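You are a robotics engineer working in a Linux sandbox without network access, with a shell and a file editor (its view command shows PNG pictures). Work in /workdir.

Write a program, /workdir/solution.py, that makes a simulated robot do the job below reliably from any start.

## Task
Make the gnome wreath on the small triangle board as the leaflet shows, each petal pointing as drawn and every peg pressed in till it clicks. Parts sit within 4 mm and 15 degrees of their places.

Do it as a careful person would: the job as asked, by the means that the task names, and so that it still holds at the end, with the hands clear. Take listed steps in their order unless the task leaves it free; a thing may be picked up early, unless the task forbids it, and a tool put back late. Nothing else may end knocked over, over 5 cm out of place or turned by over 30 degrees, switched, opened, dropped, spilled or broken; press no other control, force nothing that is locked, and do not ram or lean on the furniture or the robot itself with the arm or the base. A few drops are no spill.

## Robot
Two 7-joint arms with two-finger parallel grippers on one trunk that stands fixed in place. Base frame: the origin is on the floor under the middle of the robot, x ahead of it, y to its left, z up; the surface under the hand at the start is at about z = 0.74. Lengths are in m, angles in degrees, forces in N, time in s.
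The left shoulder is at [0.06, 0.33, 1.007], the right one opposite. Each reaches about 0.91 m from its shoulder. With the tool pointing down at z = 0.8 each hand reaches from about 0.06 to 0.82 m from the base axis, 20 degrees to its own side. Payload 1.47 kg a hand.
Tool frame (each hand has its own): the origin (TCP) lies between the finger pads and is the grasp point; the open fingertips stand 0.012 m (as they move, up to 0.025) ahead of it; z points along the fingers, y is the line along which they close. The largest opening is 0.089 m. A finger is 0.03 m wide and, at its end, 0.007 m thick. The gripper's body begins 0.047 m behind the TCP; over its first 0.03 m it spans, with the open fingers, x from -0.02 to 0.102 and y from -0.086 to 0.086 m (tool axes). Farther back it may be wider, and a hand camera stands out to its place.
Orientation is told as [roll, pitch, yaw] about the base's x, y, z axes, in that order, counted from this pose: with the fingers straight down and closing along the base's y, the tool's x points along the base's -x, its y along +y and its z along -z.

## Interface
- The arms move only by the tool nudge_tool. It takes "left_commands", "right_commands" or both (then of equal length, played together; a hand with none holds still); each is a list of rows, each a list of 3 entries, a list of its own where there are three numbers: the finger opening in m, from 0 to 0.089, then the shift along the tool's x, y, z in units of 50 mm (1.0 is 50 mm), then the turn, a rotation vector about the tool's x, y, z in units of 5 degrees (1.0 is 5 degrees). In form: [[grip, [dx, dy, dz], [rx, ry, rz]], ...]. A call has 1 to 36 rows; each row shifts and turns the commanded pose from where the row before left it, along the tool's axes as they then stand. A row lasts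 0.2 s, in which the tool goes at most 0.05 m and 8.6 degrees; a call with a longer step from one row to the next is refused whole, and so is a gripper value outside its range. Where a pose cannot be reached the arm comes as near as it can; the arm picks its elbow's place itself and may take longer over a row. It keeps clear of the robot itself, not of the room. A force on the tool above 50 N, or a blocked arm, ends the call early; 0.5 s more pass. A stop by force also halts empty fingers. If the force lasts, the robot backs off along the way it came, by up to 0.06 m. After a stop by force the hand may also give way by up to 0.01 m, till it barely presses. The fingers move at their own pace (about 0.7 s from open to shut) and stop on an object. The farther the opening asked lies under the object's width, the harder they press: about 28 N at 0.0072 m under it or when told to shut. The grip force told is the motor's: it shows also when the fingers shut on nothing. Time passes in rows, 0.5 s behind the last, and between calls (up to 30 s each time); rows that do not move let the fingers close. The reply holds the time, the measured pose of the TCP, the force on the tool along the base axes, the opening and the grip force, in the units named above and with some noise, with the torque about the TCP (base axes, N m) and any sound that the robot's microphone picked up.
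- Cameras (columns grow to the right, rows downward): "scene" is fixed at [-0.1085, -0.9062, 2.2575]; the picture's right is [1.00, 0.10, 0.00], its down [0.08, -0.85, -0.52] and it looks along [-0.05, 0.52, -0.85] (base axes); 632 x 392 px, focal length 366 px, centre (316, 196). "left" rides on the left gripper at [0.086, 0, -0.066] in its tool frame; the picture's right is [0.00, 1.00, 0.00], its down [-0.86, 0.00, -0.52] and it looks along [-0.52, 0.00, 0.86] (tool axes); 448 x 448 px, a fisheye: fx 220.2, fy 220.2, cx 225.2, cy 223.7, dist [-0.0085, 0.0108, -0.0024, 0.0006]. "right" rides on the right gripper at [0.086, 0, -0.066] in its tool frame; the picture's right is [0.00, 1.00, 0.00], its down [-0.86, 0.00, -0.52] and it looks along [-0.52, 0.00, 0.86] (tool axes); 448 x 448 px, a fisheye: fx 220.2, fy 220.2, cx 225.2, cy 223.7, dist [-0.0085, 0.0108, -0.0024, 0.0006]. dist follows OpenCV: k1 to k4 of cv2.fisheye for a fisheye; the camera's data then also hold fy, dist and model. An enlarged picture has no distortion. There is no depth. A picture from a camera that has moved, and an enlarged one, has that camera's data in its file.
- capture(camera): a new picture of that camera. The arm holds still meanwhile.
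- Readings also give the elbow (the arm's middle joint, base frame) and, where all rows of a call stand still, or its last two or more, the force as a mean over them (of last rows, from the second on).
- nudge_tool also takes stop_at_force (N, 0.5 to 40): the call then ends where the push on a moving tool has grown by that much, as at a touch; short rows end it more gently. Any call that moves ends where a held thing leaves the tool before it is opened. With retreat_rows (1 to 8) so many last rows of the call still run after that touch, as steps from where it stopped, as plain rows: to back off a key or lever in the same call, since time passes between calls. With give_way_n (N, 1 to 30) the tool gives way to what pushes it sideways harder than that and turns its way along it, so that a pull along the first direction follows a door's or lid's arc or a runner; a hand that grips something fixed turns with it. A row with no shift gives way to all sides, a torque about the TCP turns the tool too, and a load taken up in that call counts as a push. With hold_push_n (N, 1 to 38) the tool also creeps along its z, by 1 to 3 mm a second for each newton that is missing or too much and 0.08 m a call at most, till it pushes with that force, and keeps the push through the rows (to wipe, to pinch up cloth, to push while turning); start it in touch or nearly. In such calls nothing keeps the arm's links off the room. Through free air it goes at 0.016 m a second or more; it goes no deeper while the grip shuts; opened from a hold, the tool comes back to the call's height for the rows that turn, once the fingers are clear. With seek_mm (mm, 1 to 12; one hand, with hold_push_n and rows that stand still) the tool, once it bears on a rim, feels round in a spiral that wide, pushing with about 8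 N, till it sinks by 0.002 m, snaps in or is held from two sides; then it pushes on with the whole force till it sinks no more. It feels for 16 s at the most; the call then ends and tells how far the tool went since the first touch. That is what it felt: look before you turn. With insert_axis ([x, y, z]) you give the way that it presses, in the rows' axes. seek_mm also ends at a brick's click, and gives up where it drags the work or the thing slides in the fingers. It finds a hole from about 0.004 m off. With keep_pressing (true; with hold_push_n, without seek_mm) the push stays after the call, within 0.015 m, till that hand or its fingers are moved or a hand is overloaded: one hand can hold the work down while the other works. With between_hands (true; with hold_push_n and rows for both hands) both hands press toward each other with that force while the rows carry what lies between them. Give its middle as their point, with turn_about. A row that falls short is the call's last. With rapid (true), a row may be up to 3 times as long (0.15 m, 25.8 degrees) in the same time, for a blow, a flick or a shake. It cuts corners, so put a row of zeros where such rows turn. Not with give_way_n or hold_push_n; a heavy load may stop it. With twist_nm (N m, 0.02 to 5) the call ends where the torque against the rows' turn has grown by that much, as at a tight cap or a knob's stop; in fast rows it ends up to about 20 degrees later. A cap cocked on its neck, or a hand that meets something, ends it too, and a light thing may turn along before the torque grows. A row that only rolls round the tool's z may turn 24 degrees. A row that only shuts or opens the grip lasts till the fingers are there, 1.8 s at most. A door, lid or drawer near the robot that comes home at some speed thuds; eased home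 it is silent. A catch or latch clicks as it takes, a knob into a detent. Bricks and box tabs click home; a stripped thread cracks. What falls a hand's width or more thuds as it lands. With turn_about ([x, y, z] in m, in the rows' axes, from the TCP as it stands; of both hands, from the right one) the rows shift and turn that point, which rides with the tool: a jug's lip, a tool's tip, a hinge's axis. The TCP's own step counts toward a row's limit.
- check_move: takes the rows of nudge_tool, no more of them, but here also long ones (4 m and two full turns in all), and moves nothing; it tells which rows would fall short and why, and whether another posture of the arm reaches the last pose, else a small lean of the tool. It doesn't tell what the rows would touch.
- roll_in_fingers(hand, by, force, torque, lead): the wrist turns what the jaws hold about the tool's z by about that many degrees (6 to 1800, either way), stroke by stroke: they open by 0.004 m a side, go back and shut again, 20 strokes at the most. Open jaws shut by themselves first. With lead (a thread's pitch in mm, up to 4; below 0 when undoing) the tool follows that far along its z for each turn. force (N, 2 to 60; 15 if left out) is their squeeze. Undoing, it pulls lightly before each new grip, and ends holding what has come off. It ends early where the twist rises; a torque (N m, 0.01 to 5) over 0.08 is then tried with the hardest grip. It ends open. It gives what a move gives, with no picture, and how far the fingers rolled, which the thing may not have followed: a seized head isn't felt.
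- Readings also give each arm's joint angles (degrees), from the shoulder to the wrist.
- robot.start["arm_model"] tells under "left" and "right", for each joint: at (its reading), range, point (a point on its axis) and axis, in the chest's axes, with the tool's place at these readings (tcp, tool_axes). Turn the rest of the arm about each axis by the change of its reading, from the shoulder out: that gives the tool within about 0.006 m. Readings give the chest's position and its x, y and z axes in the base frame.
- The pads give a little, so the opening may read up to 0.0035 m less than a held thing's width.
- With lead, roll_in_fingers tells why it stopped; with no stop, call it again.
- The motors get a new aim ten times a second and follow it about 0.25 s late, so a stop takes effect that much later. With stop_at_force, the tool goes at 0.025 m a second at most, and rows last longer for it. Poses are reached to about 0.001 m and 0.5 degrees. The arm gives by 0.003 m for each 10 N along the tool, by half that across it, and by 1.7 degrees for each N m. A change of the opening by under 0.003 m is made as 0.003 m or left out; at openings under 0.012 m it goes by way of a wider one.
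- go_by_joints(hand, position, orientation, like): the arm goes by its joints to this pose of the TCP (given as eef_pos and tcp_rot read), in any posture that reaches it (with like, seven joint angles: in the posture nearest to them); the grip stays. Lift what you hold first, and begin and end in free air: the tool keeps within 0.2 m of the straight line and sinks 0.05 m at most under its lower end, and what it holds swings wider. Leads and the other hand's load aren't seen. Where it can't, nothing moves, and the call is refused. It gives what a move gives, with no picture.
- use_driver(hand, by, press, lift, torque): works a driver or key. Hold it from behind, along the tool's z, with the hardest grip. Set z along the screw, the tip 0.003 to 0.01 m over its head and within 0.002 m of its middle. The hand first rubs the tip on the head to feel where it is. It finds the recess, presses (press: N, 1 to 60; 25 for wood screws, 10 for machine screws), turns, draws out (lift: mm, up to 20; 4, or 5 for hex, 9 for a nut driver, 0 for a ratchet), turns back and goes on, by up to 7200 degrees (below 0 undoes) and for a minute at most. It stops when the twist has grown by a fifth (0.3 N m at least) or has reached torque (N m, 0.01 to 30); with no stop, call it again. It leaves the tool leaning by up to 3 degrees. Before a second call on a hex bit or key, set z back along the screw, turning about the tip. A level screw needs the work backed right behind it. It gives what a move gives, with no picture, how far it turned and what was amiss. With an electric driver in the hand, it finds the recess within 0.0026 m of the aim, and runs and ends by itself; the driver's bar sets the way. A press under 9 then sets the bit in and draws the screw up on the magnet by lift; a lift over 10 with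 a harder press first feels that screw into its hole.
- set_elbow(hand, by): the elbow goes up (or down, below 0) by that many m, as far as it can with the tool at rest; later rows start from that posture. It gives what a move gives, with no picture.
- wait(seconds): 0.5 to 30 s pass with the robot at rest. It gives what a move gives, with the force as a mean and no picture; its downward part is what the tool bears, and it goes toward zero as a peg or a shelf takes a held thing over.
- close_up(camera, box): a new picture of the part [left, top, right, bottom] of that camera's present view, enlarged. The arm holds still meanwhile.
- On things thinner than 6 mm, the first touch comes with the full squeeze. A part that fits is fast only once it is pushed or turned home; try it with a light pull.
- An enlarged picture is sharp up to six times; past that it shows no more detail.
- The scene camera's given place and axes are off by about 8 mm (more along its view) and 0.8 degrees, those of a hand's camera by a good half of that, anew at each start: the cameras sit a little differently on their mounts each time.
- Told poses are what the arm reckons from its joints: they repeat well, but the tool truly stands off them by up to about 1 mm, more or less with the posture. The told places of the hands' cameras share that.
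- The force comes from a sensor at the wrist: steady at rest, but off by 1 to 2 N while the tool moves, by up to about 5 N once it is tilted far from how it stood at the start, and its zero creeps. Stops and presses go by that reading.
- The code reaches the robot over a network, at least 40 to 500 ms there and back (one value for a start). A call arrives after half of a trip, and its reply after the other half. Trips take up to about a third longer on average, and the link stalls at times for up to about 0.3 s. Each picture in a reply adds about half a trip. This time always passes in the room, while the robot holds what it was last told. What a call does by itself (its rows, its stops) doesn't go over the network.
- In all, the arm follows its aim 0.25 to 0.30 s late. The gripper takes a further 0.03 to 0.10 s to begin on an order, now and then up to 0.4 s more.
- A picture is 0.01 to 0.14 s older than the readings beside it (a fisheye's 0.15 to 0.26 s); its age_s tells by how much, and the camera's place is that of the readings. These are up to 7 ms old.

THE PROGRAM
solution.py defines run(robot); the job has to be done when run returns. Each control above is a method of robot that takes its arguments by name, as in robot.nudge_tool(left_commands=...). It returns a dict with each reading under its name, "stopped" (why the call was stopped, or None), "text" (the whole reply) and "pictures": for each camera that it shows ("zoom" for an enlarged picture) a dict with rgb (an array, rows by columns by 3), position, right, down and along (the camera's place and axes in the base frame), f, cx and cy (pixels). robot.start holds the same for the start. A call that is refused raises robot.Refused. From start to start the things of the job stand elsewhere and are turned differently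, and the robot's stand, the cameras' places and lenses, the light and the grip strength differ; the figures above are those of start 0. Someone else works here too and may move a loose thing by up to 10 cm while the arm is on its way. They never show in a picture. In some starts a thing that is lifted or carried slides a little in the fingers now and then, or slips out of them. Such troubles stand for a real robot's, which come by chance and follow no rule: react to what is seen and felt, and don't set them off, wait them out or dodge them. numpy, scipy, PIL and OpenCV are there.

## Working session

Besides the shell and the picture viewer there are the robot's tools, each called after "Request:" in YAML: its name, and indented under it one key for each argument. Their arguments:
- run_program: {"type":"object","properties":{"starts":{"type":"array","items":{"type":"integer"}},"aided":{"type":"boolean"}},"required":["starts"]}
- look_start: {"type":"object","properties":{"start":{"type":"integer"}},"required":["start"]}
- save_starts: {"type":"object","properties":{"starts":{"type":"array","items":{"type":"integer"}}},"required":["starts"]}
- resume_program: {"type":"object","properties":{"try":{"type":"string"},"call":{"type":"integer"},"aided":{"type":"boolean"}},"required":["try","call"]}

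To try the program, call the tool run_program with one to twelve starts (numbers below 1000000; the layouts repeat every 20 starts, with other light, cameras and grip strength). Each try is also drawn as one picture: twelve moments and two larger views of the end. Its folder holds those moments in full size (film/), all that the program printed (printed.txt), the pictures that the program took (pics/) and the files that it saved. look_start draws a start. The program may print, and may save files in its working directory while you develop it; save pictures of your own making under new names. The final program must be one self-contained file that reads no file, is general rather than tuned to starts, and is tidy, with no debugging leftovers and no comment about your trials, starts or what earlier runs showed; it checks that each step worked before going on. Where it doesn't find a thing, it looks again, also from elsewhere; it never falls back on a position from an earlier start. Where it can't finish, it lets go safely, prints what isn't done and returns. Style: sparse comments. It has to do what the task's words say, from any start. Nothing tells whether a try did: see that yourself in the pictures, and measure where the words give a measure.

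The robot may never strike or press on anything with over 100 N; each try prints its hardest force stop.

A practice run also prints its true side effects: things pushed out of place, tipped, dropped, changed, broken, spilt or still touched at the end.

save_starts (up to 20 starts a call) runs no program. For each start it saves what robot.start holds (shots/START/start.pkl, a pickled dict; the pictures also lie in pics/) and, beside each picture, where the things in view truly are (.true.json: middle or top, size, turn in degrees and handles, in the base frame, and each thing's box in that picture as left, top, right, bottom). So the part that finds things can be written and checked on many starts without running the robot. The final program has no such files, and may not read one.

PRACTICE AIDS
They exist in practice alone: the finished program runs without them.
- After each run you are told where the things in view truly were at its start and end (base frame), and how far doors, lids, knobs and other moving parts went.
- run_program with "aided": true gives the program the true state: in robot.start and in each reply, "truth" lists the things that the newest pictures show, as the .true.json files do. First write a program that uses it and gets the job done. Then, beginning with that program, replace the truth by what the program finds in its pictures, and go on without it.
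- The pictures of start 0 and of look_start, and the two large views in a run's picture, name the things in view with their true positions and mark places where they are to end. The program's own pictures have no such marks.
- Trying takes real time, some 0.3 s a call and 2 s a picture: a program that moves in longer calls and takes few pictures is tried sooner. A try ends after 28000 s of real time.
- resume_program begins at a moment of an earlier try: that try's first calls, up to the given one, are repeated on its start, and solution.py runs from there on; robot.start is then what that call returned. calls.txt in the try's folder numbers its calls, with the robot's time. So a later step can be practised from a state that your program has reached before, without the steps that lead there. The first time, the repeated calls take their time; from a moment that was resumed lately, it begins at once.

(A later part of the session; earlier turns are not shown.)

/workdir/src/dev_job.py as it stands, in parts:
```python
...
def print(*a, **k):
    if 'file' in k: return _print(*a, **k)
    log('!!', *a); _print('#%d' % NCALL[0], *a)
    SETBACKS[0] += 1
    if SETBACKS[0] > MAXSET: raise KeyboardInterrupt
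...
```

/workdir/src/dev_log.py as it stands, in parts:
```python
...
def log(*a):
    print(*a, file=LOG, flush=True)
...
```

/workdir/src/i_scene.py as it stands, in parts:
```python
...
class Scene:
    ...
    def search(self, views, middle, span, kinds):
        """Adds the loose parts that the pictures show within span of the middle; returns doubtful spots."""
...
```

Request:
run_program:
  starts: [0,1,4,19]

```text
start 0: the program ran to its end; ended at 940 s after 522 calls; force stops 0; side effects: none; picture: runs/016_start0/film.png
truly, at the start (base frame, m): white peg petal middle [0.343, -0.216, 0.768], turned -81.0 degrees; white peg petal middle [0.409, -0.3, 0.782], turned -90.0 degrees; white peg petal middle [0.463, -0.3, 0.782], turned -90.0 degrees; white peg petal middle [0.517, -0.3, 0.782], turned -90.0 degrees; white peg petal middle [0.571, -0.3, 0.782], turned -90.0 degrees; white peg petal middle [0.667, -0.236, 0.761], turned 121.0 degrees; white peg petal middle [0.382, -0.407, 0.782], turned -90.0 degrees; white peg petal middle [0.436, -0.407, 0.782], turned -90.0 degrees; white peg petal middle [0.49, -0.407, 0.782], turned -90.0 degrees; white peg petal middle [0.544, -0.407, 0.782], turned -90.0 degrees; white peg petal middle [0.598, -0.407, 0.782], turned -90.0 degrees; red peg petal middle [0.37, 0.37, 0.782], turned -90.0 degrees; red peg petal middle [0.43, 0.37, 0.782], turned -90.0 degrees; red peg petal middle [0.49, 0.37, 0.782], turned -90.0 degrees; red peg petal middle [0.55, 0.37, 0.782], turned -90.0 degrees; red peg petal middle [0.665, 0.361, 0.761], turned -66.0 degrees
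truly, at the end (base frame, m): white peg petal middle [0.488, -0.188, 0.781], turned -91.0 degrees; white peg petal middle [0.533, -0.176, 0.781], turned -89.0 degrees; white peg petal middle [0.444, -0.176, 0.781], turned -91.0 degrees; white peg petal middle [0.466, -0.136, 0.781], turned -90.0 degrees; white peg petal middle [0.576, -0.163, 0.781], turned -91.0 degrees; white peg petal middle [0.666, -0.236, 0.761], turned 122.0 degrees; white peg petal middle [0.382, -0.41, 0.782], turned -91.0 degrees; white peg petal middle [0.401, -0.163, 0.781], turned -89.0 degrees; white peg petal middle [0.554, -0.123, 0.781], turned -91.0 degrees; white peg petal middle [0.423, -0.123, 0.781], turned -89.0 degrees; white peg petal middle [0.51, -0.136, 0.781], turned -90.0 degrees; red peg petal middle [0.371, 0.367, 0.782], turned -91.0 degrees; red peg petal middle [0.431, 0.367, 0.782], turned -91.0 degrees; red peg petal middle [0.491, 0.367, 0.782], turned -91.0 degrees; red peg petal middle [0.551, 0.367, 0.782], turned -91.0 degrees; red peg petal middle [0.666, 0.361, 0.761], turned -67.0 degrees
#378 the fingers didn't close on the brim as meant; trying again
#396 the fingers didn't close on the brim as meant; trying again
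#414 the fingers didn't close on the brim as meant; trying again
#432 the fingers didn't close on the brim as meant; trying again
#450 the fingers didn't close on the brim as meant; trying again
#468 the fingers didn't close on the brim as meant; trying again
#486 the fingers didn't close on the brim as meant; trying again
#504 the fingers didn't close on the brim as meant; trying again
#522 the fingers didn't close on the brim as meant; trying again
too many setbacks

start 1: the program ran to its end; ended at 1130 s after 503 calls; force stops 0; side effects: none; picture: runs/016_start1/film.png
truly, at the start (base frame, m): white peg petal middle [0.355, -0.3, 0.782], turned -90.0 degrees; white peg petal middle [0.409, -0.3, 0.782], turned -90.0 degrees; white peg petal middle [0.463, -0.3, 0.782], turned -90.0 degrees; white peg petal middle [0.517, -0.3, 0.782], turned -90.0 degrees; white peg petal middle [0.571, -0.3, 0.782], turned -90.0 degrees; white peg petal middle [0.694, -0.328, 0.743], turned -39.0 degrees; white peg petal middle [0.382, -0.407, 0.782], turned -90.0 degrees; white peg petal middle [0.436, -0.407, 0.782], turned -90.0 degrees; white peg petal middle [0.49, -0.407, 0.782], turned -90.0 degrees; white peg petal middle [0.544, -0.407, 0.782], turned -90.0 degrees; white peg petal middle [0.598, -0.407, 0.782], turned -90.0 degrees; red peg petal middle [0.37, 0.37, 0.782], turned -90.0 degrees; red peg petal middle [0.43, 0.37, 0.782], turned -90.0 degrees; red peg petal middle [0.49, 0.37, 0.782], turned -90.0 degrees; red peg petal middle [0.55, 0.37, 0.782], turned -90.0 degrees; red peg petal middle [0.61, 0.37, 0.782], turned -90.0 degrees
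truly, at the end (base frame, m): white peg petal middle [0.354, -0.31, 0.784], turned -99.0 degrees; white peg petal middle [0.533, -0.177, 0.781], turned -90.0 degrees; white peg petal middle [0.444, -0.177, 0.782], turned -92.0 degrees; white peg petal middle [0.577, -0.163, 0.781], turned -91.0 degrees; white peg petal middle [0.488, -0.189, 0.781], turned -92.0 degrees; white peg petal middle [0.694, -0.328, 0.743], turned -39.0 degrees; white peg petal middle [0.422, -0.124, 0.781], turned -91.0 degrees; white peg petal middle [0.51, -0.137, 0.781], turned -91.0 degrees; white peg petal middle [0.555, -0.124, 0.781], turned -90.0 degrees; white peg petal middle [0.401, -0.164, 0.781], turned -91.0 degrees; white peg petal middle [0.467, -0.137, 0.781], turned -90.0 degrees; red peg petal middle [0.37, 0.37, 0.782], turned -90.0 degrees; red peg petal middle [0.43, 0.37, 0.782], turned -90.0 degrees; red peg petal middle [0.49, 0.37, 0.782], turned -90.0 degrees; red peg petal middle [0.55, 0.37, 0.782], turned -90.0 degrees; red peg petal middle [0.61, 0.37, 0.782], turned -90.0 degrees
#317 the white petal slipped out; trying again
#363 the fingers didn't close on the brim as meant; trying again
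#383 the fingers didn't close on the brim as meant; trying again
#403 the fingers didn't close on the brim as meant; trying again
#423 the fingers didn't close on the brim as meant; trying again
#443 the fingers didn't close on the brim as meant; trying again
#463 the fingers didn't close on the brim as meant; trying again
#483 the fingers didn't close on the brim as meant; trying again
#503 the fingers didn't close on the brim as meant; trying again
too many setbacks

start 4: the program ran to its end; ended at 1032 s after 545 calls; force stops 0; side effects: gn brim is still touched; picture: runs/016_start4/film.png
truly, at the start (base frame, m): white peg petal middle [0.255, -0.3, 0.782], turned -90.0 degrees; white peg petal middle [0.309, -0.3, 0.782], turned -90.0 degrees; white peg petal middle [0.599, -0.399, 0.759], turned -114.0 degrees; white peg petal middle [0.417, -0.3, 0.782], turned -90.0 degrees; white peg petal middle [0.471, -0.3, 0.782], turned -90.0 degrees; white peg petal middle [0.579, -0.251, 0.761], turned 148.0 degrees; white peg petal middle [0.282, -0.407, 0.782], turned -90.0 degrees; white peg petal middle [0.336, -0.407, 0.782], turned -90.0 degrees; white peg petal middle [0.39, -0.407, 0.782], turned -90.0 degrees; white peg petal middle [0.444, -0.407, 0.782], turned -90.0 degrees; white peg petal middle [0.498, -0.407, 0.782], turned -90.0 degrees; red peg petal middle [0.27, 0.37, 0.782], turned -90.0 degrees; red peg petal middle [0.33, 0.37, 0.782], turned -90.0 degrees; red peg petal middle [0.39, 0.37, 0.782], turned -90.0 degrees; red peg petal middle [0.45, 0.37, 0.782], turned -90.0 degrees; red peg petal middle [0.581, 0.403, 0.757], turned 67.0 degrees
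truly, at the end (base frame, m): white peg petal middle [0.444, -0.13, 0.781], turned -90.0 degrees; white peg petal middle [0.401, -0.141, 0.781], turned -89.0 degrees; white peg petal middle [0.599, -0.399, 0.759], turned -114.0 degrees; white peg petal middle [0.42, -0.182, 0.781], turned -91.0 degrees; white peg petal middle [0.333, -0.18, 0.781], turned -90.0 degrees; white peg petal middle [0.579, -0.25, 0.761], turned 148.0 degrees; white peg petal middle [0.312, -0.126, 0.781], turned -90.0 degrees; white peg petal middle [0.355, -0.14, 0.781], turned -91.0 degrees; white peg petal middle [0.289, -0.165, 0.781], turned -91.0 degrees; white peg petal middle [0.464, -0.17, 0.781], turned -92.0 degrees; white peg petal middle [0.379, -0.193, 0.781], turned -87.0 degrees; red peg petal middle [0.265, 0.368, 0.782], turned -90.0 degrees; red peg petal middle [0.325, 0.368, 0.782], turned -90.0 degrees; red peg petal middle [0.385, 0.369, 0.782], turned -90.0 degrees; red peg petal middle [0.445, 0.369, 0.782], turned -90.0 degrees; red peg petal middle [0.581, 0.403, 0.757], turned 67.0 degrees
#340 the right hand met something on its way in; trying again
#356 the right hand met something on its way in; trying again
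#380 the fingers didn't close on the brim as meant; trying again
#398 the fingers didn't close on the brim as meant; trying again
#416 the fingers didn't close on the brim as meant; trying again
#434 the fingers didn't close on the brim as meant; trying again
#452 the fingers didn't close on the brim as meant; trying again
#489 the fingers didn't close on the brim as meant; trying again
#545 the brim didn't click in; trying again
too many setbacks

start 19: the program ran to its end; ended at 258 s after 158 calls; force stops 0; side effects: gn white0 is still touched; picture: runs/016_start19/film.png
truly, at the start (base frame, m): white peg petal middle [0.445, -0.259, 0.768], turned -178.0 degrees; white peg petal middle [0.459, -0.35, 0.782], turned -90.0 degrees; white peg petal middle [0.513, -0.35, 0.782], turned -90.0 degrees; white peg petal middle [0.567, -0.35, 0.782], turned -90.0 degrees; white peg petal middle [0.628, -0.252, 0.768], turned -167.0 degrees; white peg petal middle [0.716, -0.369, 0.76], turned 66.0 degrees; white peg petal middle [0.432, -0.457, 0.782], turned -90.0 degrees; white peg petal middle [0.486, -0.457, 0.782], turned -90.0 degrees; white peg petal middle [0.54, -0.457, 0.782], turned -90.0 degrees; white peg petal middle [0.594, -0.457, 0.782], turned -90.0 degrees; white peg petal middle [0.648, -0.457, 0.782], turned -90.0 degrees; red peg petal middle [0.42, 0.32, 0.782], turned -90.0 degrees; red peg petal middle [0.48, 0.32, 0.782], turned -90.0 degrees; red peg petal middle [0.54, 0.32, 0.782], turned -90.0 degrees; red peg petal middle [0.6, 0.32, 0.782], turned -90.0 degrees; red peg petal middle [0.674, 0.304, 0.771], turned 166.0 degrees
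truly, at the end (base frame, m): white peg petal middle [0.588, -0.224, 0.895], turned -84.0 degrees; white peg petal middle [0.459, -0.35, 0.782], turned -90.0 degrees; white peg petal middle [0.513, -0.35, 0.782], turned -90.0 degrees; white peg petal middle [0.567, -0.35, 0.782], turned -90.0 degrees; white peg petal middle [0.628, -0.252, 0.768], turned -167.0 degrees; white peg petal middle [0.716, -0.369, 0.76], turned 66.0 degrees; white peg petal middle [0.432, -0.457, 0.782], turned -90.0 degrees; white peg petal middle [0.486, -0.457, 0.782], turned -90.0 degrees; white peg petal middle [0.54, -0.457, 0.782], turned -90.0 degrees; white peg petal middle [0.594, -0.457, 0.782], turned -90.0 degrees; white peg petal middle [0.648, -0.457, 0.782], turned -90.0 degrees; red peg petal middle [0.42, 0.32, 0.782], turned -90.0 degrees; red peg petal middle [0.48, 0.32, 0.782], turned -90.0 degrees; red peg petal middle [0.54, 0.32, 0.782], turned -90.0 degrees; red peg petal middle [0.6, 0.32, 0.782], turned -90.0 degrees; red peg petal middle [0.674, 0.304, 0.771], turned 166.0 degrees
#150 the left hand didn't get where it was sent; trying again
#151 the left hand didn't get where it was sent; trying again
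#152 the left hand didn't get where it was sent; trying again
#153 the left hand didn't get where it was sent; trying again
#154 the left hand didn't get where it was sent; trying again
#155 the left hand didn't get where it was sent; trying again
#156 the left hand didn't get where it was sent; trying again
#157 the left hand didn't get where it was sent; trying again
#158 the left hand didn't get where it was sent; trying again
too many setbacks
```

```bash
cd /workdir; cat > lg.sh <<'E'
#!/bin/bash
# usage: lg.sh run start [from to]  : events, or calls in a range
f=/workdir/runs/$1_start$2/log.txt
if [ -z "$3" ]; then grep -v "^   #" $f | cut -c1-170
else awk -v a=$3 -v b=$4 '/^   #/{n=substr($1,2)+0} n>=a&&n<=b' $f | grep -v " pic " | sed -e 's/nudge //' -e 's/^   //' -e 's/, /,/g' -e "s/'//g" -e 's/ [0-9.]*s$//' | cut -c1-${W:-260}; fi
E
chmod +x lg.sh; ./lg.sh 016 0 | head -62; ./lg.sh 016 0 110 175
```

```text
STOCK 17 20 [] [ 0.4899 -0.0031  0.7618] [('white petal', [0.52, 0.52, 0.76]), ('white petal', [0.6, 0.46, 0.77]), ('white petal', [0.45, 0.52, 0.77])]
=== FILL white petal [0.0, -146.0, 0.0]
EXAMINE white petal [ 0.342 -0.216  0.77 ] True [0.2, 0.1, -1.0] mm [-2, 0, 0] deg
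PICK white petal loose [ 0.342 -0.216  0.77 ] right p1 w11/27 at[51, -10, 34] z[0.2, -1.0, 0.1] tilt 28 skew 0
LAST 0.66 [0.3, -0.4, -0.0] mm [0, 0, 0] deg
INSPECT 0.61 w4.0 [0.1, -0.3, 1.1] mm [0, 1, -1] deg
HANDOVER from right p0 w17/33 at[-2, 0, 6] z[0.3, 0.0, -0.9] tilts 52 52
INSPECT 0.65 w12.7 [-0.2, 0.4, 1.5] mm [0, 1, 0] deg
PRESS left tilt 19 goal [ 0.4904 -0.1389  0.7935]
BOARD 0.61 [0.6, 2.6, -0.0] mm [0, 0, 0] deg
=== FILL white petal [44.0, -134.0, 0.0]
PICK white petal racked [ 0.409 -0.302  0.782] right p0 w17/33 at[-5, 0, 6] z[0.0, 0.0, -1.0] tilt 0 skew 0
LAST 0.73 [-0.1, -0.1, -0.0] mm [0, 0, 0] deg
INSPECT 0.63 w13.7 [0.6, 0.9, -1.3] mm [3, 1, 1] deg
PRESS right tilt 3 goal [ 0.5317 -0.1304  0.7914]
BOARD 0.86 [-1.0, -0.6, -0.0] mm [0, 0, 0] deg
=== FILL white petal [-44.0, -134.0, 0.0]
PICK white petal racked [ 0.463 -0.302  0.782] right p0 w17/33 at[-5, 0, 6] z[0.0, 0.0, -1.0] tilt 0 skew 0
LAST 0.72 [-0.0, 0.0, -0.0] mm [0, 0, 0] deg
INSPECT 0.62 w13.7 [0.5, -0.2, -2.7] mm [-1, -1, 0] deg
PRESS right tilt 1 goal [ 0.4457 -0.1316  0.7902]
BOARD 0.82 [-0.4, 0.2, -0.0] mm [0, 0, 0] deg
=== FILL white petal [88.0, -121.0, 0.0]
PICK white petal racked [ 0.571 -0.302  0.782] right p0 w17/33 at[-5, 0, 6] z[0.0, 0.0, -1.0] tilt 0 skew 0
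LAST 0.76 [-0.3, 0.5, -0.0] mm [0, 0, 0] deg
INSPECT 0.64 w12.7 [-0.1, -0.6, -2.8] mm [0, 1, -1] deg
PRESS right tilt 0 goal [ 0.5775 -0.1172  0.79  ]
BOARD 0.74 [0.1, -0.1, -0.0] mm [0, 0, 0] deg
=== FILL white petal [-88.0, -121.0, 0.0]
PICK white petal racked [ 0.436 -0.409  0.782] right p0 w17/33 at[-5, 0, 6] z[0.0, 0.0, -1.0] tilt 0 skew 0
LAST 0.74 [-0.4, -0.1, -0.0] mm [0, 0, 0] deg
INSPECT 0.63 w13.1 [0.1, 0.5, -3.5] mm [0, 1, 1] deg
PRESS right tilt 1 goal [ 0.4009 -0.1174  0.7893]
BOARD 0.83 [0.5, -0.6, -0.0] mm [0, 0, 0] deg
=== FILL white petal [22.0, -94.0, 0.0]
PICK white petal racked [ 0.598 -0.409  0.782] right p0 w17/33 at[-5, 0, 6] z[0.0, 0.0, -1.0] tilt 0 skew 0
LAST 0.74 [-0.3, 0.3, -0.0] mm [0, 0, 0] deg
INSPECT 0.63 w14.1 [1.1, 0.0, -1.3] mm [2, 0, 0] deg
PRESS right tilt 2 goal [ 0.5106 -0.0923  0.7915]
BOARD 0.81 [-0.6, 0.2, -0.0] mm [0, 0, 0] deg
=== FILL white petal [-22.0, -94.0, 0.0]
PICK white petal racked [ 0.517 -0.302  0.782] right p0 w17/33 at[-5, 0, 6] z[0.0, 0.0, -1.0] tilt 0 skew 0
LAST 0.75 [-0.2, 0.0, -0.0] mm [0, 0, 0] deg
INSPECT 0.63 w12.7 [-0.5, 0.4, -2.7] mm [1, -1, 0] deg
PRESS right tilt 1 goal [ 0.4661 -0.0907  0.7902]
BOARD 0.82 [-0.1, -0.3, -0.0] mm [0, 0, 0] deg
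=== FILL white petal [66.0, -81.0, 0.0]
PICK white petal racked [ 0.49  -0.409  0.782] right p0 w17/33 at[-5, 0, 6] z[0.0, 0.0, -1.0] tilt 0 skew 0
LAST 0.73 [-0.3, -0.2, -0.0] mm [0, 0, 0] deg
INSPECT 0.60 w13.1 [0.2, -0.6, -2.9] mm [-1, 0, 0] deg
PRESS right tilt 1 goal [ 0.5558 -0.0784  0.7899]
BOARD 0.68 [-0.4, -0.2, -0.0] mm [0, 0, 0] deg
=== FILL white petal [-66.0, -81.0, 0.0]
PICK white petal racked [ 0.544 -0.409  0.782] right p0 w17/33 at[-5, 0, 6] z[0.0, 0.0, -1.0] tilt 0 skew 0
LAST 0.73 [-0.1, 0.1, -0.0] mm [0, 0, 0] deg
INSPECT 0.64 w14.1 [1.0, 0.8, -1.5] mm [3, 0, 1] deg
PRESS right tilt 3 goal [ 0.4199 -0.0795  0.7912]
BOARD 0.82 [0.3, 0.2, -0.0] mm [0, 0, 0] deg
=== FILL brim [0.0, 0.0, 0.0]
PICK brim racked [0.545 0.268 0.775] left p0 w31/47 at[0, 0, 11] z[0.0, 0.0, -1.0] tilt 0 skew 0
LAST 0.70 [-0.5, 0.1, -0.0] mm [0, 0, 0] deg
!! the fingers didn't close on the brim as meant; trying again
#110 167.1 r 11  [0.3414,-0.216,0.9102] [-0.1,0.1,140.0] F [0.2,-0.2,0.2] w 0.0887 q [3,-31,17,154,11,56,52] e 1.2841   
#112 170.0 r 11  [0.3412,-0.2159,0.9102] [-0.1,0.0,70.1] F [0.5,-0.5,-0.2] w 0.0887 q [-10,-34,31,153,20,58,115] e 1.2739   
EXAMINE white petal [ 0.342 -0.216  0.77 ] True [0.2,0.1,-1.0] mm [-2,0,0] deg
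PICK white petal loose [ 0.342 -0.216  0.77 ] right p1 w11/27 at[51,-10,34] z[0.2,-1.0,0.1] tilt 28 skew 0
#114 177.4 r 28  [0.3268,-0.1878,0.8479] [9.7,-26.8,-107.7] F [0.5,-0.3,0.0] w 0.0268 q [18,-7,23,146,-21,60,-18] e 1.3039   
LAST 0.66 [0.3,-0.4,-0.0] mm [0,0,0] deg
#116 178.6 r 2  [0.3278,-0.2076,0.813] [9.7,-26.8,-107.7] F [0.2,-0.2,-0.2] w 0.0268 q [16,-4,22,150,-26,54,-16] e 1.303   
#117 180.4 r 6 {stop_at_force: 8} [0.3286,-0.222,0.7865] [9.7,-26.9,-107.7] F [-0.2,-0.7,-0.4] w 0.0268 q [15,0,21,152,-31,49,-13] e 1.2999   
#118 182.1 r 3  [0.3284,-0.221,0.7864] [9.7,-26.9,-107.7] F [0.1,-0.5,0.0] w 0.004 q [15,0,21,152,-31,49,-12] e 1.2999   
#119 183.7 r 5 {stop_at_force: 15} [0.3291,-0.2212,0.8069] [9.7,-26.8,-107.7] F [0.3,-0.7,-0.3] w 0.004 q [15,-4,21,152,-28,52,-16] e 1.303   
#120 184.9 r 3  [0.3283,-0.2211,0.867] [9.6,-26.8,-107.7] F [0.1,-0.3,-0.3] w 0.004 q [17,-14,20,149,-20,62,-25] e 1.3031   
#121 192.7 r 36  [0.4142,-0.0126,0.968] [50.4,3.7,-3.1] F [0.2,-0.2,-0.2] w 0.004 q [0,-10,25,138,71,51,162] e 1.3041   
#122 193.7 r 2  [0.419,0.0002,0.9717] [53.5,16.1,-11.7] F [0.1,-0.4,-0.6] w 0.004 q [0,-7,25,137,77,52,172] e 1.3039   
#123 196.8 l 12  [0.4188,0.1658,1.0077] [0.7,60.1,90.5] F [0.1,-0.9,0.3] w 0.0887 q [-10,-15,4,140,62,78,-124] e 1.3029   
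#125 204.7 r 36  [0.419,-0.0002,0.9719] [-11.2,54.4,-103.5] F [0.1,-0.6,-0.5] w 0.004 q [7,-7,18,137,76,51,-109] e 1.304   
#126 205.9 r 3  [0.4193,-0.0002,0.9718] [0.0,55.3,-89.9] F [0.2,-0.3,-0.3] w 0.004 q [7,-7,18,137,76,51,-117] e 1.304   
#128 208.9 r 11  [0.4196,-0.0004,0.9719] [-53.4,16.5,-168.1] F [-0.1,-0.5,0.0] w 0.004 q [6,-7,19,137,76,51,-47] e 1.304   
#130 211.8 l 10  [0.3596,0.54,1.0505] [0.1,-0.1,90.1] F [-0.1,-0.4,-0.3] w 0.0887 q [-31,-22,-2,124,-1,77,-123] e 1.298   
INSPECT 0.61 w4.0 [0.1,-0.3,1.1] mm [0,1,-1] deg
HANDOVER from right p0 w17/33 at[-2,0,6] z[0.3,0.0,-0.9] tilts 52 52
#131 213.9 r 5  [0.3974,-0.0027,0.9787] [-46.8,27.0,176.7] F [0.0,-0.2,-0.4] w 0.004 q [9,-22,32,148,96,26,-46] e 1.2949   
#132 220.9 l 32  [0.3825,0.1342,1.1167] [-40.1,-36.9,-9.2] F [0.2,-1.1,0.4] w 0.0329 q [-51,-65,32,145,81,99,129] e 1.171   
#133 222.6 l 5  [0.4175,0.0636,1.0561] [-40.0,-37.1,-9.4] F [0.1,-0.7,0.6] w 0.0329 q [-51,-67,50,146,97,89,130] e 1.1521   
#135 223.7 l 2  [0.431,0.0343,1.032] [-40.0,-37.0,-9.4] F [-0.3,-0.6,0.6] w 0.0329 q [-52,-67,57,144,103,86,130] e 1.147   
#136 225.6 l 6 {stop_at_force: 8} [0.4419,0.0135,1.0137] [-40.0,-37.1,-9.4] F [-0.1,-0.9,0.5] w 0.0329 q [-53,-66,63,143,107,82,130] e 1.1461   
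#137 227.2 l 3  [0.442,0.0135,1.0134] [-39.5,-37.3,-9.7] F [0.1,-0.7,0.4] w 0.0173 q [-52,-66,63,143,107,82,130] e 1.145   
#138 228.6 r 3  [0.3975,-0.0029,0.9784] [-46.8,27.1,176.7] F [0.4,-0.4,-0.3] w 0.0181 q [9,-22,32,148,96,26,-46] e 1.2949   
#139 230.0 r 3  [0.3758,-0.0455,1.0145] [-46.8,27.1,176.7] F [0.6,-0.3,-0.1] w 0.0181 q [9,-37,25,155,82,35,-34] e 1.268   
#140 231.5 r 4  [0.3413,-0.1171,1.076] [-46.8,27.1,176.6] F [0.2,-0.5,-0.3] w 0.0181 q [5,-57,11,159,61,54,-21] e 1.2069   
#141 236.8 l 23  [0.4194,0.0003,0.9703] [53.4,16.1,168.3] F [0.4,-1.0,0.3] w 0.0127 q [-73,-74,71,139,115,118,-41] e 1.1011   
#142 240.0 r 13  [0.4198,-0.1664,1.0084] [0.1,60.2,-89.7] F [0.2,-0.2,-0.2] w 0.0887 q [17,-16,-21,141,58,72,-121] e 1.302   
#144 242.9 l 11  [0.4195,0.0003,0.9702] [0.0,55.1,90.0] F [0.2,-1.1,0.1] w 0.0127 q [-77,-86,69,140,125,128,-105] e 1.043   
#146 245.9 l 11  [0.4196,-0.0,0.97] [-53.3,16.5,11.8] F [0.2,-0.7,0.5] w 0.0127 q [-82,-101,67,142,141,139,-164] e 0.9691   
#148 248.8 r 10  [0.3597,-0.5408,1.0508] [0.3,0.3,-90.1] F [0.2,-0.2,0.0] w 0.0887 q [-4,-24,-25,124,-10,78,-115] e 1.2928   
#149 250.1 go_by r 0  [0.3599,-0.5399,1.0504] [0.0,-0.1,-90.1] F [0.2,-0.4,0.4] w 0.0887 q [-32,-22,-2,125,0,77,-124] e 1.2978   
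INSPECT 0.65 w12.7 [-0.2,0.4,1.5] mm [0,1,0] deg
PRESS left tilt 19 goal [ 0.4904 -0.1389  0.7935]
#150 253.6 l 13  [0.4397,-0.1381,0.9041] [0.4,19.2,89.8] F [0.2,-0.2,0.1] w 0.0127 q [-79,-96,66,102,112,113,-81] e 0.9941   
#152 255.1 l 4  [0.4897,-0.1382,0.9037] [0.4,19.2,89.8] F [0.0,-0.2,-0.1] w 0.0127 q [-88,-94,66,92,115,112,-81] e 1.0031   
BOARD 0.61 [0.6,2.6,-0.0] mm [0,0,0] deg
#154 256.6 l 3  [0.4906,-0.1369,0.8325] [0.4,19.3,89.8] F [0.1,-0.4,0.1] w 0.0127 q [-85,-99,73,96,118,106,-83] e 0.9731   
#155 258.2 l 5 {stop_at_force: 8} [0.4895,-0.1362,0.8075] [0.4,19.2,89.8] F [0.0,-0.2,-0.1] w 0.0127 q [-84,-98,78,96,117,102,-85] e 0.9739   
#156 262.0 l 3 {hold_push_n: 28,seek_mm: 5,insert_axis: [-0.33002201824784705,-0.005117901452321349,0.943959360648721]} [0.4895,-0.1357,0.7924] [-0.1,21.2,89.4] F [-1.6,-0.1,0.9] w 0.0167 q [-82,-98,81,98,118,99,-86] e 0.9709 {the left tool went since the firs
#157 263.5 l 3  [0.4903,-0.1359,0.7922] [-0.2,21.2,89.4] F [-0.1,-0.1,-0.1] w 0.0296 q [-83,-98,81,98,119,99,-86] e 0.9709   
#158 264.7 l 3  [0.4897,-0.1139,0.8488] [-0.2,21.3,89.4] F [0.0,-0.4,-0.2] w 0.0296 q [-83,-95,75,101,114,105,-88] e 0.9939   
=== FILL white petal [44.0,-134.0,0.0]
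PICK white petal racked [ 0.409 -0.302  0.782] right p0 w17/33 at[-5,0,6] z[0.0,0.0,-1.0] tilt 0 skew 0
#159 269.8 l 20  [0.3594,0.5395,1.0519] [-0.2,0.0,89.9] F [0.1,-0.4,0.2] w 0.0296 q [-114,-50,53,121,37,92,-161] e 1.22   
#160 272.2 go_by l 0  [0.3602,0.5401,1.0497] [0.0,-0.2,90.1] F [-0.2,0.1,0.1] w 0.0296 q [-32,-22,-1,125,0,76,-124] e 1.2981   
#161 275.2 r 12  [0.408,-0.2592,0.8633] [-0.1,0.0,-90.1] F [0.5,0.3,0.4] w 0.0325 q [-16,-14,27,148,9,44,-85] e 1.302   
LAST 0.73 [-0.1,-0.1,-0.0] mm [0,0,0] deg
#163 276.4 r 2  [0.4087,-0.2595,0.8232] [-0.1,0.0,-89.6] F [0.1,-0.1,0.0] w 0.0325 q [-16,-7,29,151,6,35,-83] e 1.3031   
#164 278.2 r 6 {stop_at_force: 8} [0.4085,-0.2593,0.7932] [-0.1,0.0,-89.6] F [0.5,0.0,0.3] w 0.0325 q [-17,-1,29,152,1,29,-80] e 1.3011   
#165 279.6 r 3  [0.4085,-0.2593,0.7932] [-0.1,0.0,-89.6] F [0.2,0.0,0.1] w 0.0137 q [-17,-1,29,152,1,29,-80] e 1.3011   
#166 281.3 r 5 {stop_at_force: 15} [0.409,-0.2592,0.8139] [-0.1,0.0,-89.6] F [0.2,-0.4,-0.2] w 0.0137 q [-16,-5,28,151,5,33,-82] e 1.303   
#167 282.5 r 3  [0.4087,-0.2591,0.8737] [-0.1,0.0,-89.6] F [0.1,-0.9,0.1] w 0.0137 q [-18,-15,29,147,10,46,-87] e 1.301   
#168 290.3 r 36  [0.4191,-0.0136,0.9659] [52.1,3.1,-2.6] F [0.2,-0.4,-0.1] w 0.0137 q [-33,-14,55,137,79,59,156] e 1.2978   
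#169 291.3 r 2  [0.4197,0.0003,0.9696] [53.4,16.1,-11.6] F [0.4,-0.1,-0.3] w 0.0137 q [-32,-12,56,137,81,59,171] e 1.299   
#170 294.4 l 12  [0.4188,0.1654,1.0091] [0.3,60.0,90.3] F [0.2,-0.9,0.3] w 0.0883 q [-11,-15,5,140,63,78,-123] e 1.3031   
#172 302.3 r 36  [0.4195,0.0006,0.9697] [-10.9,54.3,-103.3] F [0.3,-0.1,-0.3] w 0.0137 q [-25,-10,49,137,80,56,-110] e 1.3008   
#173 303.6 r 3  [0.4196,0.0003,0.9696] [0.3,54.9,-89.6] F [0.5,-0.6,0.0] w 0.0137 q [-25,-10,49,137,80,56,-118] e 1.3008   
#175 306.5 r 11  [0.4199,-0.0001,0.97] [-53.1,16.4,-167.8] F [0.4,-0.3,0.0] w 0.0137 q [-27,-11,51,137,80,57,-48] e 1.301   
```

View /workdir/runs/016_start4/film.png

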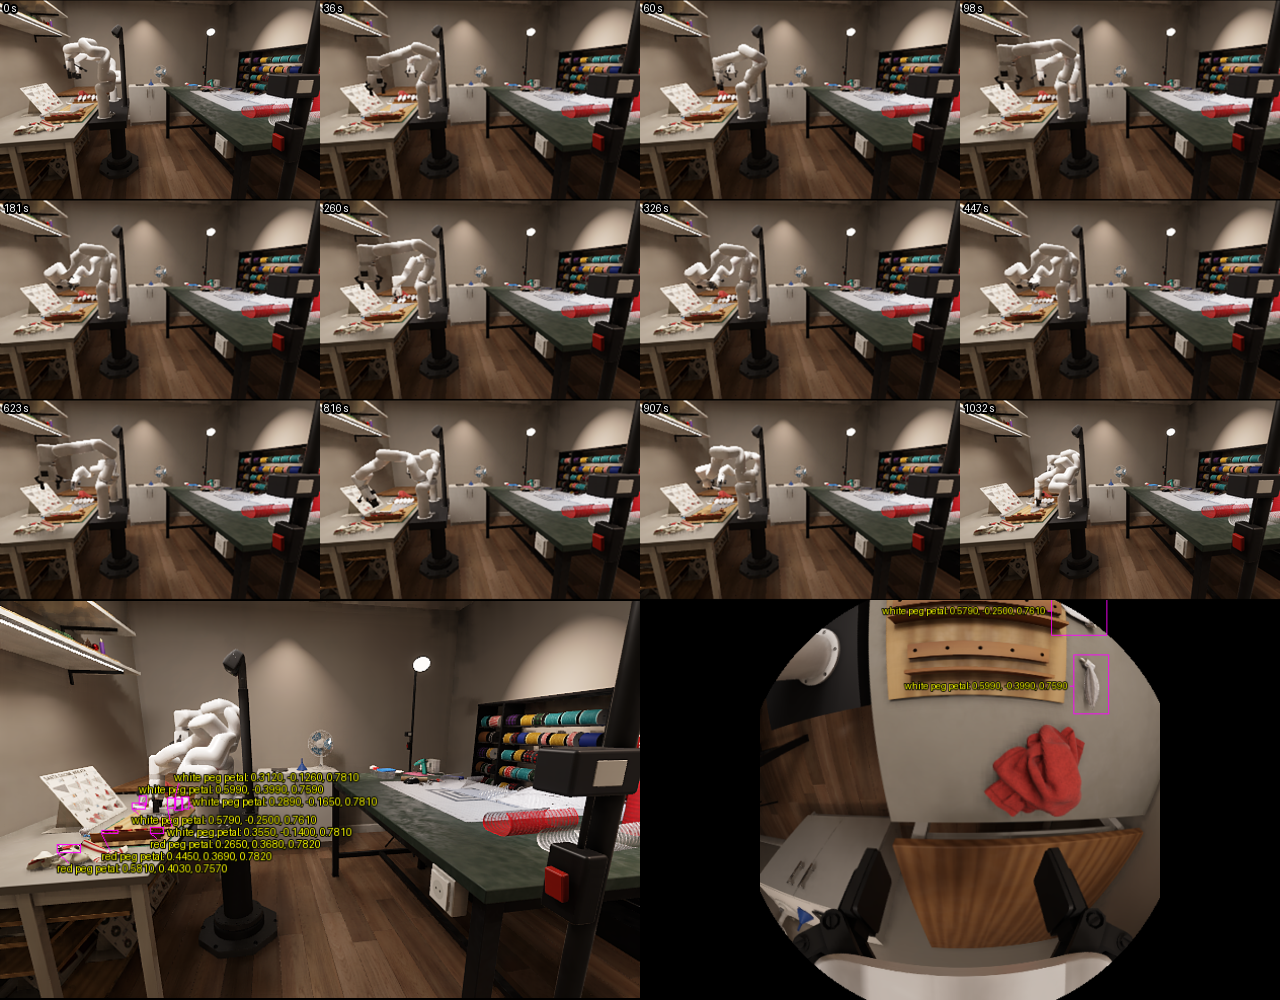

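```bash
cd /workdir && ./lg.sh 016 0 370 380; ./lg.sh 016 0 390 397; echo; ./lg.sh 016 19 140 152; echo; ./lg.sh 016 1 308 332 | grep -v "r 11 "; for s in 0 1 4; do python - <<E
import re
t=0;p=0;h=0
for l in open('/workdir/runs/016_start$s/log.txt'):
    m=re.search(r'([0-9.]+)s$',l)
    if m and l.startswith('   #'):
        if ' pic ' in l: p+=float(m[1])
        elif 'hold_push' in l: h+=float(m[1])
        else: t+=float(m[1])
print('real moves %.0f press %.0f pics %.0f'%(t,h,p))
E
done; ls -l --time-style=full-iso runs/016_start0/log.txt
```

```text
#370 694.6 r 3  [0.4225,-0.0782,0.7913] [1.8,-1.2,-88.7] F [0.4,-0.8,0.0] w 0.03 q [0,14,35,134,-19,33,-41] e 1.28   
#371 695.8 r 3  [0.4201,-0.0775,0.8506] [1.8,-1.1,-88.7] F [0.3,-0.5,-0.1] w 0.03 q [-3,4,39,133,-7,42,-49] e 1.2959   
=== FILL brim [0.0,0.0,0.0]
PICK brim racked [0.545 0.268 0.775] left p0 w31/47 at[0,0,11] z[0.0,0.0,-1.0] tilt 0 skew 0
#372 700.3 r 15  [0.3591,-0.5393,1.0486] [0.5,0.0,-89.8] F [0.2,-0.6,-0.1] w 0.03 q [-22,-23,-10,125,-3,76,-121] e 1.297   
#373 704.1 l 16  [0.5434,0.2659,0.8695] [0.6,-0.5,180.0] F [0.2,0.1,0.2] w 0.0467 q [-14,11,22,120,-4,49,10] e 1.2852   
LAST 0.70 [-0.5,0.1,-0.0] mm [0,0,0] deg
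#375 705.3 l 2  [0.543,0.2659,0.8295] [0.6,-0.5,180.0] F [0.0,-0.2,0.0] w 0.0467 q [-13,15,21,122,-7,43,12] e 1.276   
#376 707.1 l 6 {stop_at_force: 8} [0.5422,0.265,0.7998] [0.6,-0.5,180.0] F [-0.3,0.2,0.1] w 0.0467 q [-12,19,20,123,-9,38,14] e 1.2679   
#377 708.5 l 3  [0.5425,0.2659,0.8007] [0.4,-0.3,-180.0] F [0.0,2.6,1.8] w 0.0188 q [-12,19,20,123,-9,38,14] e 1.2679   
#378 710.2 l 3  [0.5426,0.2652,0.7998] [0.4,-0.3,-180.0] F [-0.1,0.4,0.4] w 0.0471 q [-12,19,20,123,-9,38,14] e 1.2679   
!! the fingers didnt close on the brim as meant; trying again
#379 711.4 l 3  [0.5426,0.2655,0.8604] [0.4,-0.3,-180.0] F [0.0,0.4,0.1] w 0.0471 q [-13,12,21,121,-5,47,11] e 1.2829   
#380 715.4 l 16  [0.5431,0.266,0.9113] [-0.5,-0.5,-70.0] F [-0.1,0.2,-0.1] w 0.0471 q [-6,7,13,118,-1,55,118] e 1.291   
EXAMINE brim [0.546 0.267 0.786] True [1.5,-1.5,35.0] mm [-178,0,0] deg
PICK brim loose [0.546 0.267 0.786] left p1 w31/47 at[0,0,24] z[0.0,0.0,1.0] tilt 1 skew 0
#391 735.5 l 26  [0.5447,0.2626,0.8695] [-1.0,-0.5,-179.9] F [-0.2,0.3,-0.1] w 0.0471 q [-15,12,24,120,-7,49,13] e 1.2829   
LAST 0.66 [0.4,0.2,-0.0] mm [0,0,0] deg
#393 736.7 l 2  [0.5444,0.2627,0.8297] [-1.0,-0.5,-180.0] F [0.1,0.0,0.3] w 0.0471 q [-14,16,23,122,-10,44,15] e 1.2748   
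#394 738.5 l 6 {stop_at_force: 8} [0.5446,0.2638,0.7997] [-1.0,-0.5,-179.9] F [0.1,0.2,0.3] w 0.0471 q [-13,19,21,122,-12,39,17] e 1.2659   
#395 739.9 l 3  [0.5446,0.2643,0.7998] [-1.1,-0.5,-179.9] F [0.1,1.9,0.5] w 0.0188 q [-13,19,21,123,-13,39,17] e 1.2659   
#396 741.4 l 3  [0.5442,0.2636,0.7999] [-1.1,-0.5,-179.9] F [-0.3,0.4,0.0] w 0.0471 q [-13,19,21,123,-13,39,17] e 1.2659   
!! the fingers didnt close on the brim as meant; trying again
#397 742.6 l 3  [0.5442,0.2628,0.8593] [-1.1,-0.4,-179.9] F [-0.3,0.2,0.1] w 0.0471 q [-14,12,23,120,-8,48,14] e 1.2819   

#140 227.1 l 4  [0.4219,0.0008,0.9714] [53.1,16.4,168.4] F [1.4,0.1,0.2] w 0.0141 q [-14,-9,39,137,78,54,-47] e 1.3031   
#141 230.8 r 15  [0.4201,-0.1654,1.0082] [-0.3,60.1,-90.5] F [-0.1,0.2,0.4] w 0.0888 q [24,-17,-27,141,57,70,-120] e 1.3001   
#143 233.7 l 11  [0.4219,0.0003,0.9712] [0.0,54.8,90.0] F [1.1,-0.3,-0.1] w 0.0136 q [-11,-8,36,136,77,53,-117] e 1.3031   
#145 241.7 l 36  [0.422,0.0002,0.9707] [-54.5,9.8,7.2] F [1.1,-0.2,0.5] w 0.0136 q [-19,-9,43,137,79,55,164] e 1.302   
#146 242.9 l 3  [0.4218,0.0001,0.9708] [-53.1,16.1,12.1] F [1.3,-0.4,0.1] w 0.0136 q [-19,-9,43,137,79,55,172] e 1.302   
#148 245.7 r 10  [0.3589,-0.5401,1.0508] [-0.3,0.5,-90.3] F [0.1,0.6,0.1] w 0.0888 q [0,-25,-29,124,-12,79,-113] e 1.2909   
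#149 247.2 go_by r 0  [0.3601,-0.5403,1.0501] [-0.1,0.1,-89.8] F [-0.5,0.6,-0.1] w 0.0888 q [-32,-21,-2,124,0,77,-124] e 1.2978   
INSPECT 0.57 w13.6 [-0.1,0.2,4.2] mm [-7,-6,4] deg
PRESS left tilt 16 goal [ 0.5454 -0.1902  0.7969]
#150 251.2 l 18  [0.5876,-0.1774,0.9134] [-10.0,-15.4,-80.1] F [0.4,0.2,0.5] w 0.0136 q [30,66,31,30,-11,81,142] e 1.0851 {left hand out of reach,approached as far as the arm can: row 15 (row 15: the arm is stretched; short by 0.014 m and 6.0 degrees)}  SHORT
!! the left hand didnt get where it was sent; trying again
PRESS left tilt 16 goal [ 0.5454 -0.1902  0.7969]
#151 252.1 l 4  [0.5877,-0.1781,0.9133] [-9.7,-15.1,-80.6] F [0.5,0.4,0.1] w 0.0136 q [31,68,30,25,-11,83,141] e 1.0741 {left hand out of reach,approached as far as the arm can: row 1 (row 1: the arm is stretched; short by 0.013 m and 5.0 degrees)}  SHORT
!! the left hand didnt get where it was sent; trying again
PRESS left tilt 16 goal [ 0.5454 -0.1902  0.7969]
#152 252.9 l 4  [0.5878,-0.178,0.9133] [-9.7,-15.1,-80.6] F [0.2,0.3,0.1] w 0.0136 q [31,68,30,25,-11,83,141] e 1.0741 {left hand out of reach,approached as far as the arm can: row 1 (row 1: the arm is stretched; short by 0.013 m and 5.0 degrees)}  SHORT
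!! the left hand didnt get where it was sent; trying again
PRESS left tilt 16 goal [ 0.5454 -0.1902  0.7969]

#308 724.2 r 3 {hold_push_n: 28,seek_mm: 5,insert_axis: [-0.0003269211929047455,0.004307790044790335,0.9999906679901902]} [0.5552,-0.0803,0.7914] [-0.1,-1.6,-90.2] F [-0.6,0.2,1.0] w 0.0168 q [17,30,10,106,-9,44,-56] e 1.2339 {the right tool went since the fir
#309 726.0 r 3  [0.5561,-0.0803,0.7915] [-0.1,-1.6,-90.2] F [-0.3,0.3,0.3] w 0.0295 q [17,30,10,106,-9,44,-56] e 1.2339   
#310 727.8 r 3  [0.5551,-0.0787,0.8513] [0.0,-1.6,-90.2] F [-0.1,0.1,-0.3] w 0.0295 q [17,24,11,104,-7,52,-57] e 1.2519   
=== FILL white petal [-66.0,-81.0,0.0]
PICK white petal racked [ 0.355 -0.302  0.782] right p0 w17/33 at[-5,0,6] z[0.0,0.0,-1.0] tilt 0 skew 0
#311 731.6 r 13  [0.3557,-0.2605,0.8631] [0.1,0.0,-90.0] F [-0.2,-0.1,0.1] w 0.0329 q [9,-23,4,158,2,45,-78] e 1.2959   
LAST 0.77 [0.2,-0.0,-0.0] mm [0,0,0] deg
#313 733.8 r 2  [0.3563,-0.2596,0.8229] [0.1,0.0,-89.9] F [-0.2,0.0,0.0] w 0.0329 q [9,-16,4,161,2,35,-78] e 1.3029   
#314 736.1 r 6 {stop_at_force: 8} [0.3562,-0.2595,0.793] [0.1,0.0,-89.9] F [-0.4,-0.1,0.4] w 0.0329 q [9,-10,4,162,1,28,-78] e 1.305   
#315 738.4 r 3  [0.3561,-0.2598,0.7932] [0.1,0.0,-90.0] F [-0.3,-1.3,0.8] w 0.0139 q [8,-10,4,162,1,28,-77] e 1.3049   
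#316 740.5 r 5 {stop_at_force: 15} [0.3561,-0.2597,0.8126] [0.1,0.0,-90.0] F [-0.3,0.0,-0.1] w 0.0139 q [9,-14,4,161,2,33,-78] e 1.304   
#317 742.2 r 3  [0.3565,-0.2597,0.8737] [0.2,0.1,-90.0] F [0.0,-0.2,0.2] w 0.0 q [9,-25,3,157,2,47,-78] e 1.2939 {stopped in row 3 (right hand): the held thing left the tool; the commanded pose is now the measured one} STOP stopped in row 3 (right hand): the h
!! the white petal slipped out; trying again
PICK white petal racked [ 0.382 -0.409  0.782] right p0 w17/33 at[-5,0,6] z[0.0,0.0,-1.0] tilt 0 skew 0
#318 745.0 r 8  [0.3814,-0.3668,0.8638] [0.1,0.0,-90.0] F [-0.2,0.2,0.0] w 0.0329 q [2,-19,-9,155,-4,44,-93] e 1.2999   
LAST 0.75 [0.4,-0.0,-0.0] mm [0,0,0] deg
#320 747.4 r 2  [0.3822,-0.3667,0.8239] [0.0,0.0,-90.5] F [-0.7,0.0,0.3] w 0.0329 q [2,-13,-9,157,-3,35,-93] e 1.304   
#321 749.6 r 6 {stop_at_force: 8} [0.3829,-0.3668,0.7941] [0.0,0.0,-90.4] F [-0.4,0.2,0.3] w 0.0329 q [3,-7,-10,158,-2,28,-94] e 1.3042   
#322 751.6 r 3  [0.3828,-0.3674,0.7944] [0.1,-0.1,-90.5] F [-0.5,-2.6,0.4] w 0.0149 q [3,-7,-10,158,-2,28,-94] e 1.304   
#323 753.6 r 5 {stop_at_force: 15} [0.3822,-0.3661,0.8144] [0.1,0.0,-90.4] F [-0.4,-0.3,-0.1] w 0.0144 q [3,-11,-10,157,-3,33,-93] e 1.304   
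#324 755.3 r 3  [0.3821,-0.3665,0.8741] [0.0,0.0,-90.4] F [-0.4,0.3,-0.5] w 0.0144 q [2,-20,-9,153,-4,46,-92] e 1.299   
#325 763.6 r 36  [0.4172,-0.0194,0.966] [52.2,3.4,-2.5] F [0.1,0.5,0.7] w 0.0144 q [-2,-9,25,138,73,53,158] e 1.3041   
#326 765.0 r 2  [0.419,0.0,0.969] [53.4,16.3,-11.6] F [-0.2,0.2,0.2] w 0.0144 q [-1,-7,26,137,77,52,172] e 1.3038   
#327 769.3 l 12  [0.4202,0.1647,1.0148] [-0.9,60.8,89.2] F [-1.5,2.3,0.7] w 0.0888 q [-7,-15,1,140,63,78,-123] e 1.303   
#329 778.2 r 36  [0.4198,0.0007,0.9702] [-11.2,54.1,-103.5] F [0.2,0.3,0.2] w 0.0144 q [5,-7,20,137,76,51,-109] e 1.3039   
#330 779.8 r 3  [0.4194,0.0005,0.9701] [-0.2,54.7,-90.4] F [0.0,0.6,0.7] w 0.0144 q [6,-7,20,137,76,51,-116] e 1.304   
real moves 876 press 75 pics 90
real moves 943 press 105 pics 128
real moves 1015 press 153 pics 86
-rw-r--r-- 1 agent agent 67159 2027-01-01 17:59:28.925211139 +0000 runs/016_start0/log.txt
```

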